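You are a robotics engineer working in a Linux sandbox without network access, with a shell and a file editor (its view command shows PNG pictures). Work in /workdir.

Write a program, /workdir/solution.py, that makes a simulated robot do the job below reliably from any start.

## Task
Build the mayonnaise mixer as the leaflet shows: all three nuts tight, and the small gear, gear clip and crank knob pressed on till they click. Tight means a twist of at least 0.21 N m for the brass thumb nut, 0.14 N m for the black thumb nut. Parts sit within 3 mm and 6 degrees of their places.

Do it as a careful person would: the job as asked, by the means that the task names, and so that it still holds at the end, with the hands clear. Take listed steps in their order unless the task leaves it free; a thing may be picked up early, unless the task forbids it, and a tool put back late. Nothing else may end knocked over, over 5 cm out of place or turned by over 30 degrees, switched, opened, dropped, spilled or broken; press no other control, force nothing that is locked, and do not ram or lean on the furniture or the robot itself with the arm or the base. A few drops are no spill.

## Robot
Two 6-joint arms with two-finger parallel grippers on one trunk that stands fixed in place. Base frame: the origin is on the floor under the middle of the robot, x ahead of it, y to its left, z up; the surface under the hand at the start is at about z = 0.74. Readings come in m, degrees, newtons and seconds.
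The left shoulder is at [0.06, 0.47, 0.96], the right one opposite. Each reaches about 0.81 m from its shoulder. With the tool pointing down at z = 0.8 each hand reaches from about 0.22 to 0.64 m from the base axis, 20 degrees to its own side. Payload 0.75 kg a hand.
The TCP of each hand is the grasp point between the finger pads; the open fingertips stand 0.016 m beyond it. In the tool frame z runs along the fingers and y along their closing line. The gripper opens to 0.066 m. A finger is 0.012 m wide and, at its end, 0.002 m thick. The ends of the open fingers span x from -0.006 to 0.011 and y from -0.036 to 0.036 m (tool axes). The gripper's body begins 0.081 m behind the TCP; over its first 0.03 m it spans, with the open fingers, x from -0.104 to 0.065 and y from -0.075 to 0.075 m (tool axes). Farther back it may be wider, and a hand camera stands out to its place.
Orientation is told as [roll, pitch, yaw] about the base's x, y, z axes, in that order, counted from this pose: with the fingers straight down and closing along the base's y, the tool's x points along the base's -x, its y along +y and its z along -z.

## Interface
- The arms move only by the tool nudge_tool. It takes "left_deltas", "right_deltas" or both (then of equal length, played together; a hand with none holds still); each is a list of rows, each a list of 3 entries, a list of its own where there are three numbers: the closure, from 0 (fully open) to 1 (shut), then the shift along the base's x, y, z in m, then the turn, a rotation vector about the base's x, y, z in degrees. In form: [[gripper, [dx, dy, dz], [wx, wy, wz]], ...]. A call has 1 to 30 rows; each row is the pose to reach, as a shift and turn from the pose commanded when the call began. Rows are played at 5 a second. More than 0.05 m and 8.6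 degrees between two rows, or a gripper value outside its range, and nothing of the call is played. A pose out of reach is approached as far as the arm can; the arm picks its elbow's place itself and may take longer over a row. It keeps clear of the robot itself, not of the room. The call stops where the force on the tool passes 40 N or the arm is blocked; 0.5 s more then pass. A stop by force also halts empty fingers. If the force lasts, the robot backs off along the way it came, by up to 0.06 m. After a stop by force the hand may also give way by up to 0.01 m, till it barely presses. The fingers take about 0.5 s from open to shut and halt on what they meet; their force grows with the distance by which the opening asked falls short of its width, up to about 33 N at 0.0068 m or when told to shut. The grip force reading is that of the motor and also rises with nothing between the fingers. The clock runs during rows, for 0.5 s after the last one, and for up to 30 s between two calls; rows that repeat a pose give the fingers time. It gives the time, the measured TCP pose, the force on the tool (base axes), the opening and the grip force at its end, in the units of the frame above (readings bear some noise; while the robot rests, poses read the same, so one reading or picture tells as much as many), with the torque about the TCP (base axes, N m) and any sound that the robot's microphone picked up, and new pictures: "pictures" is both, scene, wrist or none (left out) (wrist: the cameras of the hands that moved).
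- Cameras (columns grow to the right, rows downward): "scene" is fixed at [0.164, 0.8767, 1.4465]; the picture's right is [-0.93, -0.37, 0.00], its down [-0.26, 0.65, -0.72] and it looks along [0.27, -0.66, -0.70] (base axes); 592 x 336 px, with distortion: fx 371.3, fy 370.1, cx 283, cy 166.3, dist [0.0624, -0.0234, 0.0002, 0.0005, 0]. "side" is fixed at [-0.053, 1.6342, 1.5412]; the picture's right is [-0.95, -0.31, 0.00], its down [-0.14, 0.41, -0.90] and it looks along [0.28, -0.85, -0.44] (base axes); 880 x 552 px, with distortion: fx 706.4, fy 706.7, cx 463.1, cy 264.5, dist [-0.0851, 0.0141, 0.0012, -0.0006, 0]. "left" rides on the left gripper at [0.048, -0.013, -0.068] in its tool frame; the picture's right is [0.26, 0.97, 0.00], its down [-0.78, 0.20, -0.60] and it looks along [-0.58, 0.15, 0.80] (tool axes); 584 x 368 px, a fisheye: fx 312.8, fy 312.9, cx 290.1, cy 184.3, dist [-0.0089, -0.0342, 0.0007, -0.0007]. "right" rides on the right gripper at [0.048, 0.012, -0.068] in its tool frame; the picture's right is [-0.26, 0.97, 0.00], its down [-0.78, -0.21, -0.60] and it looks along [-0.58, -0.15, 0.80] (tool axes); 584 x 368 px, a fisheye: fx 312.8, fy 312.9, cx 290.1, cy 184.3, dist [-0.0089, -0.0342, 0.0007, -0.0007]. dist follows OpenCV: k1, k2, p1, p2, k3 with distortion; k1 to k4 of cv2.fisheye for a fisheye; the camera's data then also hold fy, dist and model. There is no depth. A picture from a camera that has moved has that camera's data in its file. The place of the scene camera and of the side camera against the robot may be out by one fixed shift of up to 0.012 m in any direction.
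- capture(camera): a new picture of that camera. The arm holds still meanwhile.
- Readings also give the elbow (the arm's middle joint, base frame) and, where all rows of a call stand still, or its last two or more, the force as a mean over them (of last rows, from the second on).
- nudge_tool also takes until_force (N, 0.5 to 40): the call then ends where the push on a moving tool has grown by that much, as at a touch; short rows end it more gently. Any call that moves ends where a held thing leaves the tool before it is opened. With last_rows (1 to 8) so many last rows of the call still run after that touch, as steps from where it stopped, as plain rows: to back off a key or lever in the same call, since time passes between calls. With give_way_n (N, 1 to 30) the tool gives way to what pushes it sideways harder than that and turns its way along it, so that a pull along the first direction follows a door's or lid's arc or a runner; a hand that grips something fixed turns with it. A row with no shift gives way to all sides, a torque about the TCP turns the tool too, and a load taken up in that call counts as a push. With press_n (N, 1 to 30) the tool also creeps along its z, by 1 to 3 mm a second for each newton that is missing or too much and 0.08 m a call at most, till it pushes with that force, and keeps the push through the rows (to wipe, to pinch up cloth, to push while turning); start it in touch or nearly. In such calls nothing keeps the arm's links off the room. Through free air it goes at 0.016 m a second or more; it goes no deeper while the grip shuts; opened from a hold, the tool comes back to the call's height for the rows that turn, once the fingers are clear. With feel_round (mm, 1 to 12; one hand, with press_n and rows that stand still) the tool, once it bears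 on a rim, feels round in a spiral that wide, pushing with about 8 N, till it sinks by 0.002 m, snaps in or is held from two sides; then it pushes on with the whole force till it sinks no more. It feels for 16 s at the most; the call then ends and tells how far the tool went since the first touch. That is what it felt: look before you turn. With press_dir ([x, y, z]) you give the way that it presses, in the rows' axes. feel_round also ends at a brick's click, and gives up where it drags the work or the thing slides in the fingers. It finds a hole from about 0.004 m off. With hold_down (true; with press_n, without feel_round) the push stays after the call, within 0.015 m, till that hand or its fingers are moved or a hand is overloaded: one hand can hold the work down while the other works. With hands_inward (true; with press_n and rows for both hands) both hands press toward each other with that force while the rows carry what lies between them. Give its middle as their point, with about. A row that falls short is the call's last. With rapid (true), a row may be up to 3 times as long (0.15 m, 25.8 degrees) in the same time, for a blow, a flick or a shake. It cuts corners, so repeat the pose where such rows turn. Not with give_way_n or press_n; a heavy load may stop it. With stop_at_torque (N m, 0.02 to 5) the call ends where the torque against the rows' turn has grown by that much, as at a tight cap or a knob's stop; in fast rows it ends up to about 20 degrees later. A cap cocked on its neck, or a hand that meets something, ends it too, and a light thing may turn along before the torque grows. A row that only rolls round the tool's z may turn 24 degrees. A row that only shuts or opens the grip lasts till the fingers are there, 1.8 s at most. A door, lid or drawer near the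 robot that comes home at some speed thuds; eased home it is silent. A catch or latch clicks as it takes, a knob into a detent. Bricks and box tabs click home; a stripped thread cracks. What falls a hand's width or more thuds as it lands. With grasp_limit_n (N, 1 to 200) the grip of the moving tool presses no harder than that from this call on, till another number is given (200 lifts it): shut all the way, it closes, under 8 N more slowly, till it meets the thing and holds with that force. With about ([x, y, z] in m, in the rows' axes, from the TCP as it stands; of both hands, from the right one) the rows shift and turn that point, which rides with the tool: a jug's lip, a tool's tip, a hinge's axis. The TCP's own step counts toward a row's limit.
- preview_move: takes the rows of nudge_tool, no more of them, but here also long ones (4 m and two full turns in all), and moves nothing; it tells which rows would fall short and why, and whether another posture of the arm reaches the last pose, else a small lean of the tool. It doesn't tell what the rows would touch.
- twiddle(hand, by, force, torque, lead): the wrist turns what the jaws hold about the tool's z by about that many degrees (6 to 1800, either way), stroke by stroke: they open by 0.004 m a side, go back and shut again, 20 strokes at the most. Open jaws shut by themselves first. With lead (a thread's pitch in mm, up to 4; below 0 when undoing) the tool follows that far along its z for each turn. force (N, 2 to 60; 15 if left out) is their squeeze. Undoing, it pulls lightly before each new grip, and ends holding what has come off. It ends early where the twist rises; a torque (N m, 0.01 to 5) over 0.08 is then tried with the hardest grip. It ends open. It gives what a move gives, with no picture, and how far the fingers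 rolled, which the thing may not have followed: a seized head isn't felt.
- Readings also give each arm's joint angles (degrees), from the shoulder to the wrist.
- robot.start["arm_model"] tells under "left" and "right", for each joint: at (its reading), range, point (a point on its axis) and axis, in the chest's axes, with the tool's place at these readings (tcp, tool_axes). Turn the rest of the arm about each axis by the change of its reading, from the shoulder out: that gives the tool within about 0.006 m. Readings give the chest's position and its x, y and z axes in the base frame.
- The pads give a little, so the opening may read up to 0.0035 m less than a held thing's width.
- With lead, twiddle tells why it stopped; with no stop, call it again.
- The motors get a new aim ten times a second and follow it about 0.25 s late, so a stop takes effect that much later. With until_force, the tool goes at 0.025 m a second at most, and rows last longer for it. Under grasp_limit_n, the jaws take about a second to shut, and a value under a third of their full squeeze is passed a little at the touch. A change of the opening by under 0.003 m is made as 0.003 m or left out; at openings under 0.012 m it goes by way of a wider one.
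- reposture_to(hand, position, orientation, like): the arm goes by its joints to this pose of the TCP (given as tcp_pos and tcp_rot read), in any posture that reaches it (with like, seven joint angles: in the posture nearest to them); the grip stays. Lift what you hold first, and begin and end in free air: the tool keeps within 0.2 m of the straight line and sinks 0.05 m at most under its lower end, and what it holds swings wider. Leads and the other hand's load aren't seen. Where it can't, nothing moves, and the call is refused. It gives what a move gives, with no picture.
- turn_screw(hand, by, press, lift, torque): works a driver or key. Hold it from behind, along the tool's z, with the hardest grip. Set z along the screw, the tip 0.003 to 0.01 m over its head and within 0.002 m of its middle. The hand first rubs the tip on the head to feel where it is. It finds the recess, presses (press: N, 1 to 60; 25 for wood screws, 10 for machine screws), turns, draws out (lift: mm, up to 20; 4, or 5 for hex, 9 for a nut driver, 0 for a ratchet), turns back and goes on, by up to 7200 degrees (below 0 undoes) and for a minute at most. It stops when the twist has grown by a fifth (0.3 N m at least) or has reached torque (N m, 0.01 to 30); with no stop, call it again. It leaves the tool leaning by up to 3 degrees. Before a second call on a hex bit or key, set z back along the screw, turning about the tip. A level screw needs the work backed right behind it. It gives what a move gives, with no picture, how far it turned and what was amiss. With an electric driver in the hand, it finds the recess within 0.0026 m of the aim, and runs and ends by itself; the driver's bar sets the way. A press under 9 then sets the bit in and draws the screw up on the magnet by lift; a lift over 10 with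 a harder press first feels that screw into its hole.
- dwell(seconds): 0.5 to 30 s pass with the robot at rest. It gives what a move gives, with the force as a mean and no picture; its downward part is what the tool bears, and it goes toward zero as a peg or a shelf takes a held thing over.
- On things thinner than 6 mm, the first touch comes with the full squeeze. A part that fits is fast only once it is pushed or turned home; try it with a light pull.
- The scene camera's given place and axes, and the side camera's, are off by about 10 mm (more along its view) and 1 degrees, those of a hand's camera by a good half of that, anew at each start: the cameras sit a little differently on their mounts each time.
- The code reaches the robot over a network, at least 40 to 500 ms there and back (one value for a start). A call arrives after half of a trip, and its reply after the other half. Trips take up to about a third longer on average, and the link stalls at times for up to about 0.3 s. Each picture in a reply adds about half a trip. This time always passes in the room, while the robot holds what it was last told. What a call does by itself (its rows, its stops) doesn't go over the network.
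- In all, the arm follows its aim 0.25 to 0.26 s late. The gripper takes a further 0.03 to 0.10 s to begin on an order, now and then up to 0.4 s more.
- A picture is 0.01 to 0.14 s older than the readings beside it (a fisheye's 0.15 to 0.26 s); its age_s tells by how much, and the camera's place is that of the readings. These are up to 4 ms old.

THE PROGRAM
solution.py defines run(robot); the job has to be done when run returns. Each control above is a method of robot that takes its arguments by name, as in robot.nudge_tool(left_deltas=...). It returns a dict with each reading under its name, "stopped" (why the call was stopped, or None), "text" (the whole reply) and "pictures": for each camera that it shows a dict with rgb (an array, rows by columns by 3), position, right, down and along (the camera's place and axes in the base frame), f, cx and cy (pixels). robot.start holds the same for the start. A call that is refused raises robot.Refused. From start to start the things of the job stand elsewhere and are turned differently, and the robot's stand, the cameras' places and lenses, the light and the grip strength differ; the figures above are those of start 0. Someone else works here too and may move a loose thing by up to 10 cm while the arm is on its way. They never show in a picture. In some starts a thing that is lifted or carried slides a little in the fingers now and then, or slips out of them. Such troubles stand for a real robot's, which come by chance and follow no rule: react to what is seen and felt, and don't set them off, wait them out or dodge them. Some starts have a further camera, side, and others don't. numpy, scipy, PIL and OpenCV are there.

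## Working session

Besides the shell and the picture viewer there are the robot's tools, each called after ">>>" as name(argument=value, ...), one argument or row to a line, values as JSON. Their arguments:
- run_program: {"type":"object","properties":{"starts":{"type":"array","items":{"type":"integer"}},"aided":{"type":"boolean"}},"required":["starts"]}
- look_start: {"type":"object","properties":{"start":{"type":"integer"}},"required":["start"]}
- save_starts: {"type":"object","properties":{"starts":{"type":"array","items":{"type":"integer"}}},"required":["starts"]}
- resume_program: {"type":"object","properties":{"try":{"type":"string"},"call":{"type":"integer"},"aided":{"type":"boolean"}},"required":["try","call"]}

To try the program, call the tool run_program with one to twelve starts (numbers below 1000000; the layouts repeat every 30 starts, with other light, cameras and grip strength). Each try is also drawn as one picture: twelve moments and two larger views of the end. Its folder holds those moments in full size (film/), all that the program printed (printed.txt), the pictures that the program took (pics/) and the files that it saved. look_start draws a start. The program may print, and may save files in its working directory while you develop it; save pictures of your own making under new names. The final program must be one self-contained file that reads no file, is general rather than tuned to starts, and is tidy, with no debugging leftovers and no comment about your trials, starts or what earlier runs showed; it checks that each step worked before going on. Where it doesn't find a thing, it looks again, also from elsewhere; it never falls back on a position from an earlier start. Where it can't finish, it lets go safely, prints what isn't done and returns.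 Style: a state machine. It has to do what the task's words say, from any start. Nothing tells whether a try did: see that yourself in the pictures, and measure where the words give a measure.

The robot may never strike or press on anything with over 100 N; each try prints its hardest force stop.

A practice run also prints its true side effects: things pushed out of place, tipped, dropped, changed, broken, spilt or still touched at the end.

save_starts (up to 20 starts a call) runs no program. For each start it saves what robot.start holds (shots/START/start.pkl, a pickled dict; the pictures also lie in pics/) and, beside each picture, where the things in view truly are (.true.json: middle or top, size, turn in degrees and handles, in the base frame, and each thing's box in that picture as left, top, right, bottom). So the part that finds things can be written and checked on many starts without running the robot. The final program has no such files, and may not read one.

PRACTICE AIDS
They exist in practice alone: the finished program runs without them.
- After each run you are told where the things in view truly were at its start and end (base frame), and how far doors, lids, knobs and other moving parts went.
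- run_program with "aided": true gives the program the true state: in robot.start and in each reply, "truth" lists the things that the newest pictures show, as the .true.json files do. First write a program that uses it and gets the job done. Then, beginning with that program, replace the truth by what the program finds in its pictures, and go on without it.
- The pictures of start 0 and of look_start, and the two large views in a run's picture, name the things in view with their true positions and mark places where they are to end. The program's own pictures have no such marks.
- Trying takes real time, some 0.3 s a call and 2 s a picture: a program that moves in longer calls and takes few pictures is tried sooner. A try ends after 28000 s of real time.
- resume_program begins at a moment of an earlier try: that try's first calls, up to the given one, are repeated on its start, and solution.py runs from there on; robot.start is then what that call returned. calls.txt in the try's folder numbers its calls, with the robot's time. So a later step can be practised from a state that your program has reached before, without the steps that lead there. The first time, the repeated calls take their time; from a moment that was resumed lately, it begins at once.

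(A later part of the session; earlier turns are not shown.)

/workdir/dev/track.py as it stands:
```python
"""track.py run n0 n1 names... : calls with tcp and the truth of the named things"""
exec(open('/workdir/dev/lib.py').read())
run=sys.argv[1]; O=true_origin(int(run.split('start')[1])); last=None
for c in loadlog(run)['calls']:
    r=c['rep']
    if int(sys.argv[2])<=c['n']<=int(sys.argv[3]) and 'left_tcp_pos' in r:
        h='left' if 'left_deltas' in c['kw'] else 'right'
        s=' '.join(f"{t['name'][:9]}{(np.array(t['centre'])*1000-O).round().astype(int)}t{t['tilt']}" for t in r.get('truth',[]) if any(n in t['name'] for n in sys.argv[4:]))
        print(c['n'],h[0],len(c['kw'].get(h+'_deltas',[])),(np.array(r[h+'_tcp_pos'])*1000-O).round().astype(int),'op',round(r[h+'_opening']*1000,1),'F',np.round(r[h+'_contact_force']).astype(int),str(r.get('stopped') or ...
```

View /workdir/v/a.png

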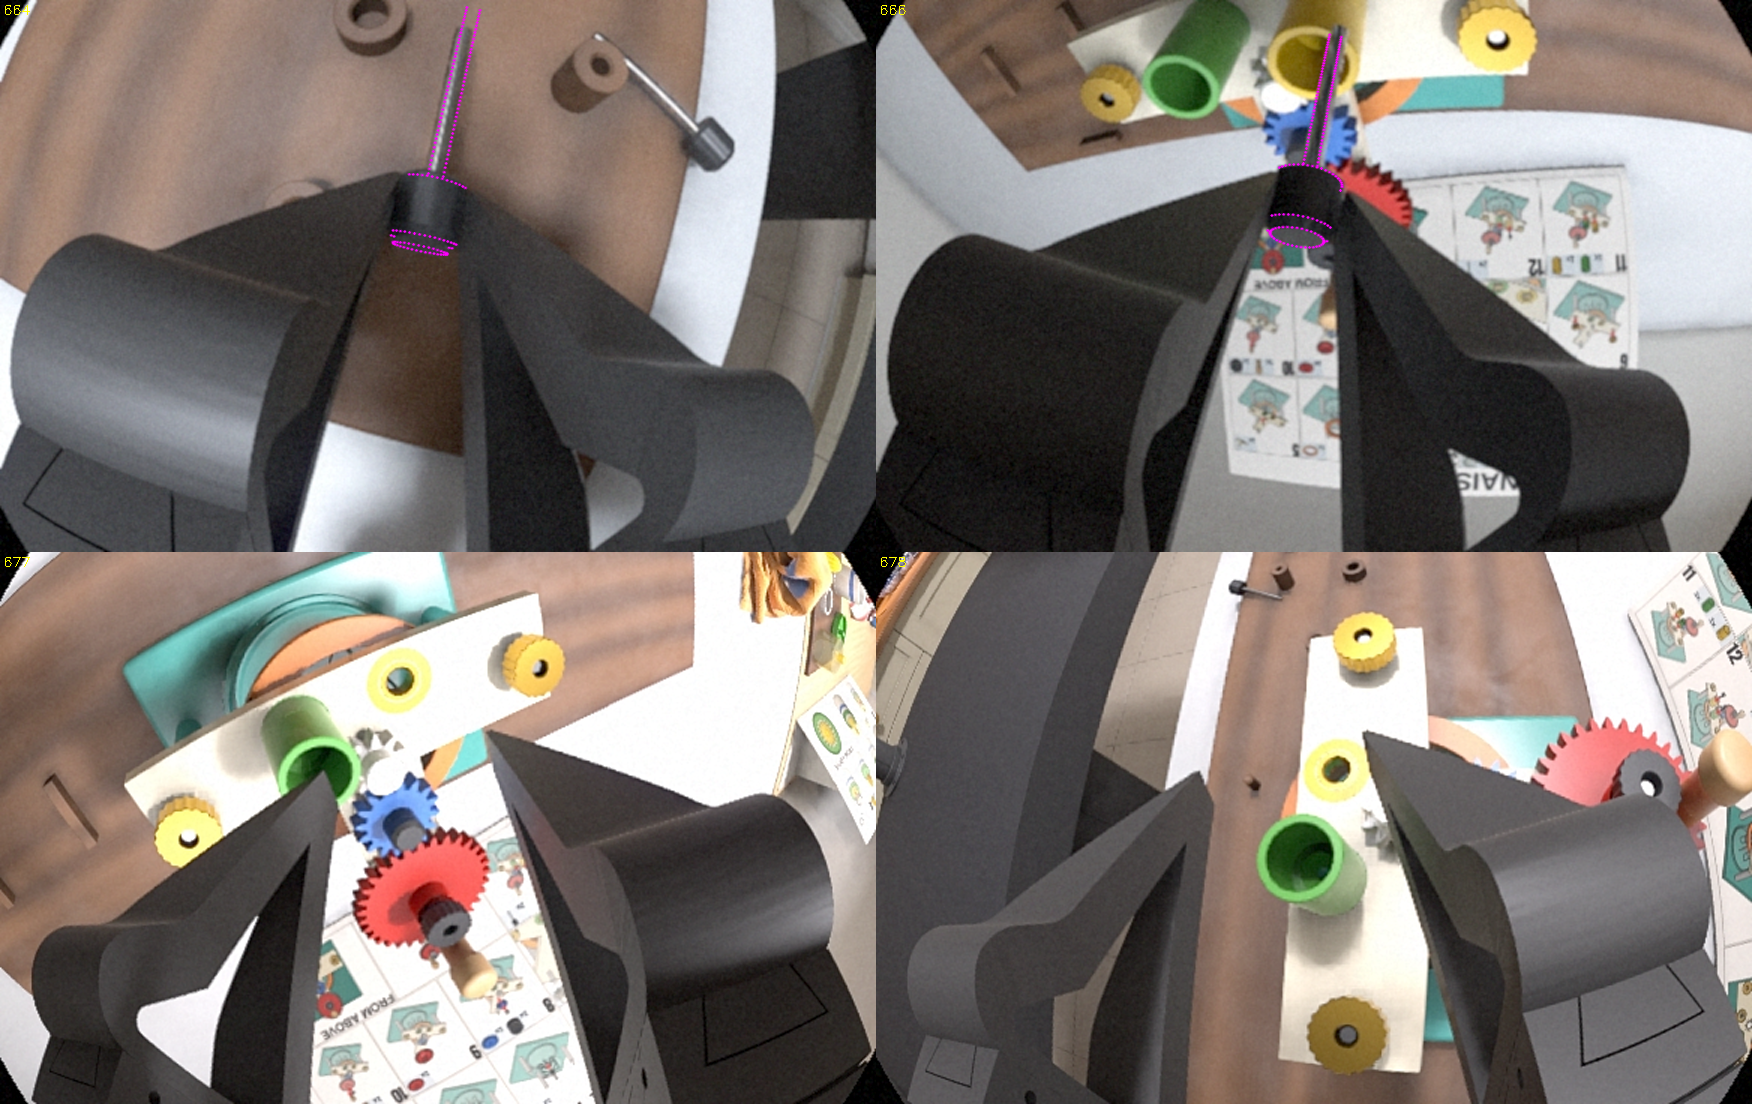

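```bash
cd /workdir; export OMP_NUM_THREADS=1 OPENBLAS_NUM_THREADS=1; awk '/STATE look_at_part jar/{p=1} p' runs/026_start68/log.txt | cut -c1-170 | head -130 | grep -v "STATE \(plan_move\|recover\|choose\|fit_part\)"; python3 dev/track.py 026_start68 60 118 beater
```

```text
[44 144s cpu105] STATE look_at_part jar
[46 182s cpu105] spot jar 0.56 1244 [-0.69 -1.3  -1.88] 0.22 -2.1
[46 182s cpu105] plan left 1.97 least 0.97 1.01 lean -10 [53.2  0.  62. ] 24
[46 182s cpu105] STATE take_part jar
[47 185s cpu105] last look 0.58 580 [ 1.4   1.03  0.1   0.21 -0.13 -0.  ]
[52 191s cpu105] gripped 2.8 4 [-0.24  0.18  0.01 -0.01 -0.06  0.04] 33.2
[53 193s cpu106] in hand 0.58 511 2.8 [ 1.19 -0.05 -1.   -0.14 -0.11 -2.21]
[53 193s cpu106] STATE carry_part jar
[55 198s cpu106] in hand 0.59 511 2.8 [-0.04 -0.05 -0.47  0.31  0.   -0.17]
[55 198s cpu106] parent 0.55 531 [-0.35  0.01  1.85 -0.02  0.19  0.02]
[56 200s cpu106] aimed [-0.2  -0.15  7.83 -0.28  0.18  0.  ]
[57 202s cpu106] entering 0 -3.23 [ 0.75 -0.47]
[58 203s cpu106] entering 2 -4.95 [0.02 0.17]
[58 203s cpu106] STATE seat_part jar
[58 203s cpu106] seating 3 [ 0.02  0.17  0.05 -0.15 -0.13 -0.06]
[61 207s cpu106] STATE check_part jar
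[63 214s cpu113] mixer 0.65 1643 [-1.2   0.37  1.88  0.09  0.59 -0.12] base [0. 0.] 0.0
[63 214s cpu113] CHECK jar 0.57 875 [ 1.41 -0.06 -1.94] 0.67 TRUE [-1  0 55] z [18 93] tilt 0
[63 214s cpu113] STATE look_at_part beater
[65 227s cpu114] spot beater 0.69 1059 [ 0.   -1.18  0.63] 2.19 3.05
[65 227s cpu114] plan left 2.38 least 1.03 1.12 lean -20 [ 0.  0. 70.] 29.6
[65 227s cpu114] STATE take_part beater
[66 231s cpu114] last look 0.48 578 [ 0.79  0.78 -0.32  0.22  1.07 -0.41]
[69 235s cpu114] gripped 12.6 13.6 [ 0.31 -0.63  0.42  0.1   0.12  0.04] 33.5
[70 237s cpu114] in hand 0.42 524 12.6 [ 3.05  0.2  10.14 -0.47 -2.26  3.08]
[70 237s cpu114] STATE carry_part beater
[70 237s cpu114] route 29 -7.38 2.47 2.47 15.2
[71 239s cpu114] SETBACK the left arm did not get through (stopped in row 4 (left hand): the force on the tool passed its limit at 40 N (the readings are from after the s
[72 240s cpu114] STATE search_part beater
[76 249s cpu137] claim beater 0.49 [-149.09  202.31   57.36] True
[76 249s cpu137] STATE look_at_part beater
[78 276s cpu138] spot beater 0.19 1036 [  2.17 -13.88   4.69] 14.42 2.39
[78 276s cpu138] SETBACK the beater is not where it was
[78 276s cpu138] STATE search_part beater
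[106 352s cpu199] claim beater 0.62 [-131.88  165.16   61.79] True
[106 352s cpu199] STATE look_at_part beater
[109 393s cpu201] spot beater 0.63 1189 [-0.52 -0.2  -0.58] 3.18 3.74
[109 393s cpu201] plan left 2.38 least 1.03 1.12 lean -20 [ 0.  0. 70.] 29.6
[109 393s cpu201] STATE take_part beater
[110 400s cpu201] last look 0.6 586 [ 0.14  0.23  1.13 -3.16  0.68  0.07]
[115 405s cpu201] gripped 12.6 13.6 [ 0.76  0.31  0.34  0.41 -0.34  0.16] 32.7
[116 407s cpu201] in hand 0.39 520 12.6 [ 2.06 -0.25 10.49  6.56 -2.65  6.55]
[116 407s cpu201] STATE carry_part beater
[116 407s cpu201] route 29 -6.32 7.1 7.1 15.2
[117 410s cpu201] SETBACK the left arm did not get through (stopped in row 4 (left hand): the held thing left the tool; the commanded pose is now the measured one)
[118 411s cpu201] STATE search_part beater
[123 427s cpu211] claim beater 0.54 [-134.91  168.45   61.12] True
[123 427s cpu211] claim beater 0.49 [-193.43  342.46   55.64] False
[123 427s cpu211] STATE look_at_part beater
[126 447s cpu213] spot beater 0.47 999 [ 2.49 -0.58  2.83] 7.31 6.59
[126 447s cpu213] plan left 2.4 least 1.04 1.12 lean -20 [ 0.  0. 70.] 29.6
[126 447s cpu213] STATE take_part beater
[126 447s cpu213] route 6 -0.6 12.08 34.71 12.08
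[127 451s cpu213] last look 0.6 591 [-0.54 -0.77  0.42  0.39 -0.24  0.11]
[132 456s cpu213] gripped 12.6 13.6 [ 0.47  0.18  1.49  0.01 -0.38 -0.26] 32.9
[133 458s cpu213] in hand 0.34 513 12.6 [1.34 0.   6.09 4.37 1.02 1.08]
[133 458s cpu213] STATE carry_part beater
[133 458s cpu213] route 29 -6.3 13.18 13.18 15.2
[134 461s cpu213] SETBACK the left arm did not get through (stopped in row 4 (left hand): the held thing left the tool; the commanded pose is now the measured one)
[135 462s cpu213] STATE search_part beater
[140 478s cpu227] claim beater 0.52 [-138.63  169.93   60.29] True
[140 478s cpu227] STATE look_at_part beater
[143 502s cpu228] spot beater 0.45 1015 [ 4.02 -2.32 -2.69] 9.1 0.21
[143 502s cpu228] plan left 2.41 least 1.04 1.12 lean -20 [ 0.  0. 70.] 29.6
[143 502s cpu228] STATE take_part beater
[143 502s cpu228] route 6 -0.6 12.08 34.75 12.08
[144 506s cpu228] last look 0.52 593 [-0.52  0.88  5.47  0.1  -0.54 -0.27]
[148 510s cpu228] gripped 12.6 13.6 [ 1.31 -0.62 -0.31  0.31  0.01  0.01] 32.8
[149 512s cpu229] in hand 0.35 514 12.6 [ 1.22 -0.1   7.06  4.84 -1.76  4.04]
[149 512s cpu229] STATE carry_part beater
[149 512s cpu229] route 29 -6.42 9.6 9.6 15.2
[150 515s cpu229] SETBACK the left arm did not get through (stopped in row 4 (left hand): the held thing left the tool; the commanded pose is now the measured one)
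[151 516s cpu229] STATE search_part beater
[156 532s cpu242] claim beater 0.49 [-142.68  173.45   64.55] True
[156 532s cpu242] STATE look_at_part beater
[159 555s cpu243] spot beater 0.55 852 [-0.21  0.71  0.81] 12.21 6.69
[159 555s cpu243] plan left 2.41 least 1.05 1.12 lean -20 [ 0.  0. 70.] 29.6
[159 555s cpu243] STATE take_part beater
[160 560s cpu243] last look 0.59 589 [-0.11 -0.88  0.22  0.03  0.43  0.06]
[164 565s cpu243] gripped 12.6 13.6 [-0.    0.92 -0.04 -0.13  0.17 -0.22] 33.3
[165 567s cpu244] in hand 0.36 495 7.0 [ 3.38 -0.47 12.91  1.92 -1.22  1.93]
[165 567s cpu244] SETBACK the beater is not in the fingers
[165 567s cpu244] STATE give_up beater
[165 567s cpu244] SKIPPED beater
[167 570s cpu244] STATE look_at_part collar
[169 578s cpu244] spot collar 0.4 588 [-21.48  17.12   5.74] 5.17 -3.17
[169 578s cpu245] plan left 2.18 least 1.07 1.1 lean -10 [51.1  0.  10. ] 28.1
[169 578s cpu245] STATE take_part collar
[170 585s cpu245] last look 0.41 209 [-0.94 -1.51 -7.86 -1.65  1.09  0.16]
[173 588s cpu245] gripped 13.3 14.1 [-1.12 -0.47  0.01  0.05 -0.02  0.22] 33.7
[174 591s cpu245] in hand 0.8 167 13.3 [ 1.13  0.06  4.63  2.37  4.62 -0.2 ]
[174 591s cpu245] STATE carry_part collar
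[176 597s cpu245] in hand 0.81 168 13.3 [-0.03  0.08  0.27 -0.09 -0.18 -0.1 ]
[176 597s cpu245] parent 0.06 153 [ 2.75 -1.03  1.29 -0.06 -0.37  0.  ]
[180 602s cpu245] aimed [ 1.55 -0.31 12.34 -1.17 -0.52  0.07]
[181 604s cpu245] entering 0 5.52 [ 2.05 -1.26]
[182 605s cpu245] entering 2 5.63 [ 0.76 -0.7 ]
[183 611s cpu245] entering 3.5 5.06 [-1.2   0.42]
[184 616s cpu245] entering 5 1.61 [-3.03  0.06]
[185 622s cpu245] SETBACK the collar does not go on
[187 624s cpu245] STATE carry_part collar
[189 628s cpu245] in hand 0.84 171 13.3 [ 0.31  0.18 -1.5   1.14  9.87  0.72]
[189 628s cpu245] parent 0.08 81 [-0.37 -2.1   0.06 -0.19  0.07 -0.  ]
[193 632s cpu245] aimed [-2.1  -2.26 11.38  1.46 -1.47 -0.18]
[194 634s cpu245] entering 0 1.03 [-1.77 -3.32]
[195 636s cpu245] entering 2 0.31 [-1.84 -3.18]
[196 641s cpu245] entering 3.5 -0.89 [-2.   -2.01]
60 l 1 [-59 -10  83] op 23.8 F [ 2 -2  2]   beater[-114  190   58]t1
61 l 5 [-57  -3 127] op 23.8 F [ 1 -1 -5]   =
62 l 9 [-32  29 139] op 23.8 F [ 0 -1  3]   =
63 l 22 [-85 -47 125] op 23.8 F [-2  6  3]   =
64 l 12 [-131  116  135] op 23.8 F [0 0 2]   =
65 l 11 [-68 168 145] op 23.8 F [-6  5  1]   =
66 l 12 [-113  203  117] op 29.7 F [ 0 -2  3]   =
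67 l 2 [-112  195   98] op 29.7 F [-4  3  2]   =
68 l 4 [-117  189   78] op 29.7 F [ 1 -1  4]   =
69 l 1 [-117  189   77] op 12.6 F [1 0 3]   beater[-114  191   57]t1
70 l 7 [-124  194   90] op 12.6 F [  6  -4 -31]   beater[-123  194   58]t2
71 l 19 [-122  192  104] op 6.6 F [-1  0  0] stopped in row 4 (left ha  beater[-123  192   58]t2
72 l 1 [-122  193  104] op 29.7 F [ 0 -1 -1]   beater[-124  192   58]t1
73 l 10 [-174  240  185] op 29.7 F [ 5 -4 -2]   beater[-148  207   57]t2
74 l 6 [-96 229 187] op 29.7 F [-5  3 -1]   beater[-149  205   57]t2
75 l 6 [-95 128 186] op 29.7 F [-4  6 -1]   beater[-149  203   57]t2
76 l 6 [-182  119  185] op 29.7 F [ 3 -6 -2]   beater[-150  201   57]t2
77 l 5 [-153  164  159] op 29.7 F [-1  1  2]   beater[-146  179   58]t3
78 l 13 [-174  212  155] op 29.7 F [ 3 -6 -1]   beater[-144  176   58]t3
79 l 14 [-159  535  149] op 29.7 F [0 0 3]   beater[-142  173   58]t3
80 l 9 [-35 534 152] op 29.7 F [-6  0  0]   beater[-141  172   58]t3
81 l 10 [ 86 557 153] op 29.7 F [-6 -1  1]   beater[-140  171   58]t3
82 l 9 [ 92 453 151] op 29.7 F [-7  1 -1]   beater[-139  170   58]t3
83 l 9 [  4 494 149] op 29.7 F [0 0 2]   beater[-137  168   59]t3
84 l 8 [-82 486 147] op 29.7 F [0 0 3]   beater[-136  167   59]t3
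85 l 9 [-77 345 143] op 29.7 F [-5  1  1]   beater[-135  167   59]t3
86 l 8 [  3 355 148] op 29.7 F [-7  0  0]   beater[-133  166   59]t3
87 l 7 [109 338 153] op 29.7 F [-9  2  0]   beater[-132  165   59]t3
88 l 7 [102 197 154] op 29.7 F [-6  3  2]   =
89 l 7 [ 32 208 149] op 29.7 F [-9  4  0]   =
90 l 9 [-69 178 141] op 29.7 F [-3  3  2]   =
91 l 9 [-97  62 150] op 29.7 F [-5  7  0]   =
92 l 11 [-45  63 154] op 29.7 F [2 0 3]   =
93 l 10 [ 92  60 152] op 29.7 F [-11   9  -1]   =
94 l 16 [-195  371  399] op 29.7 F [ 4 -2  4]   =
95 r 18 [  74 -154  152] op 66.1 F [-12  -9  -2]   =
96 r 11 [ -76 -116  148] op 66.1 F [-1 -1  3]   =
97 r 10 [-201 -112  155] op 66.1 F [1 0 2]   =
98 r 8 [-193 -212  150] op 66.1 F [ 4  7 -1]   =
99 r 9 [ -73 -215  150] op 66.1 F [-7 -5  1]   =
100 r 7 [  67 -216  151] op 66.1 F [-11  -6  -1]   =
101 r 8 [  91 -320  147] op 66.1 F [12  6 -1]   =
102 r 9 [   1 -305  153] op 66.1 F [-1 -1  2]   =
103 r 10 [ -88 -315  153] op 66.1 F [1 0 2]   =
104 r 9 [ -84 -455  154] op 66.1 F [1 1 3]   =
105 r 6 [  -7 -438  150] op 66.1 F [-7 -2  0]   =
106 r 8 [  93 -459  149] op 66.1 F [-10  -1  -1]   =
107 r 12 [-210 -457  396] op 66.1 F [4 0 4]   =
108 l 12 [-180  193  145] op 29.7 F [2 1 2]   =
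109 l 22 [-113  238  109] op 29.7 F [-4  0  2]   =
110 l 21 [-148  148  128] op 29.7 F [-4  5  2]   =
111 l 2 [-143  153  104] op 29.7 F [-1  0  4]   =
112 l 1 [-142  152  103] op 29.7 F [0 0 4]   =
113 l 1 [-141  152  106] op 29.7 F [ 0  0 -5]   =
114 l 4 [-136  153   86] op 29.7 F [ 1 -1  4]   =
115 l 1 [-136  152   85] op 12.6 F [-2  2  2]   =
116 l 7 [-142  161   98] op 12.6 F [  4  -3 -28]   beater[-138  172   60]t6
117 l 13 [-144  140  198] op 0.0 F [-1  1  0] stopped in row 4 (left ha  beater[-137  171   60]t7
118 l 1 [-144  140  198] op 30.1 F [-1  1  1]   beater[-137  170   60]t7
```

```bash
cd /workdir; export OMP_NUM_THREADS=1 OPENBLAS_NUM_THREADS=1; awk '/STATE look_at_part beater/{p=1} p' runs/026_start72/log.txt | cut -c1-170 | head -60 | grep -v "STATE \(plan_move\|recover\|choose\|fit_part\)"; grep "claim beater" runs/026_start72/log.txt | head -3; python3 dev/track.py 026_start72 1 80 beater | grep -v "=$"
```

```text
[65 195s cpu140] STATE look_at_part beater
[67 209s cpu140] spot beater 0.13 964 [-3.12  2.03 -2.15] 4.72 0.11
[67 209s cpu140] SETBACK the beater is not where it was
[67 209s cpu140] STATE search_part beater
[71 220s cpu156] claim beater 0.34 [-166.19  341.7    57.39] True
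[71 220s cpu156] claim beater 0.21 [-207.04  173.41   45.31] False
[71 220s cpu156] claim beater 0.21 [12.98 62.8  79.99] False
[71 220s cpu156] STATE look_at_part beater
[73 241s cpu156] spot beater 0.24 1002 [ 3.6   6.91 -0.92] 3.04 -1.0
[73 241s cpu156] SETBACK the beater is not where it was
[73 241s cpu156] STATE search_part beater
[101 318s cpu263] SETBACK the beater is not to be seen
[101 318s cpu263] STATE search_part beater
[102 352s cpu263] route 6 -0.6 17.48 52.0 17.48
[103 355s cpu263] route 12 -1.2 16.26 16.26 52.0
[105 360s cpu263] route 6 -0.6 19.8 52.0 19.8
[106 364s cpu292] SETBACK the beater is not to be seen
[106 364s cpu292] STATE search_part beater
[106 364s cpu292] route 17 -1.71 16.61 19.22 16.61
[134 466s cpu345] claim beater 0.55 [ 65.62 781.37  45.33] True
[134 466s cpu345] STATE look_at_part beater
[137 507s cpu346] spot beater 0.11 1130 [7.88 2.36 2.35] 15.01 -0.16
[137 507s cpu346] SETBACK the beater is not where it was
[137 507s cpu346] STATE search_part beater
[141 519s cpu370] claim beater 0.24 [-85.78 920.82  47.86] True
[141 519s cpu370] claim beater 0.21 [210.57 805.71  45.36] False
[141 519s cpu370] claim beater 0.21 [ 98.49 819.25  45.36] False
[141 519s cpu370] claim beater 0.2 [176.37 825.95  45.46] False
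[141 519s cpu370] STATE look_at_part beater
[143 549s cpu371] spot beater 0.13 857 [-11.78  -5.15   0.59] 18.85 -0.68
[143 549s cpu371] SETBACK the beater is not where it was
[143 549s cpu371] STATE give_up beater
[143 549s cpu371] SKIPPED beater
[143 549s cpu371] STATE look_at_part collar
[145 558s cpu371] spot collar 0.91 521 [-0.71 -0.77 -0.04] 9.3 0.09
[145 558s cpu371] plan left 3.5 least 1.15 1.19 lean -36 [51.1  0.  10. ] 28.1
[145 558s cpu371] STATE take_part collar
[146 565s cpu371] last look 0.86 284 [ 1.35  0.7   0.02  0.15 -0.27  0.03]
[152 570s cpu371] gripped 12.8 14.1 [ 0.    1.17 -0.04 -0.44 -0.66  0.02] 32.3
[153 572s cpu372] in hand 0.83 204 12.8 [ 0.3  -0.05 -0.4  -0.59 -0.92 -0.05]
[153 572s cpu372] STATE carry_part collar
[155 579s cpu372] in hand 0.82 204 12.8 [ 0.02  0.04 -0.09 -0.02 -0.05  0.01]
[155 579s cpu372] parent 0.59 313 [ 0.03  0.73  1.31 -0.39 -0.34 -0.  ]
[156 580s cpu372] aimed [-0.04  0.69 11.53 -0.22  0.72  0.01]
[157 582s cpu372] entering 0 -4.1 [-0.08  1.33]
[157 582s cpu372] STATE seat_part collar
[157 582s cpu372] seating 3 [-0.08  1.33  2.9  -0.18  0.75  0.14]
[42 124s cpu111] claim beater 0.25 [-167.04  137.16   57.38] True
[71 220s cpu156] claim beater 0.34 [-166.19  341.7    57.39] True
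[71 220s cpu156] claim beater 0.21 [-207.04  173.41   45.31] False
1 r 10 [-251 -365  395] op 65.9 F [2 2 4]   beater[-128  212   56]t0
36 l 8 [-92 168 164] op 65.9 F [10 -7 -2]   beater[-192  124   17]t104
37 l 7 [-90 289 164] op 65.9 F [ 8 -3  0]   beater[-193  123   16]t103
```

```bash
cd /workdir && wc -l src/*.py
```

```text
   113 src/10_geometry.py
   324 src/20_vision.py
    79 src/30_shapes.py
   163 src/35_parts.py
   223 src/40_arm.py
   171 src/50_planning.py
    97 src/60_calibration.py
   289 src/65_finding.py
   187 src/70_handling.py
   725 src/80_assembly.py
  2371 total
```

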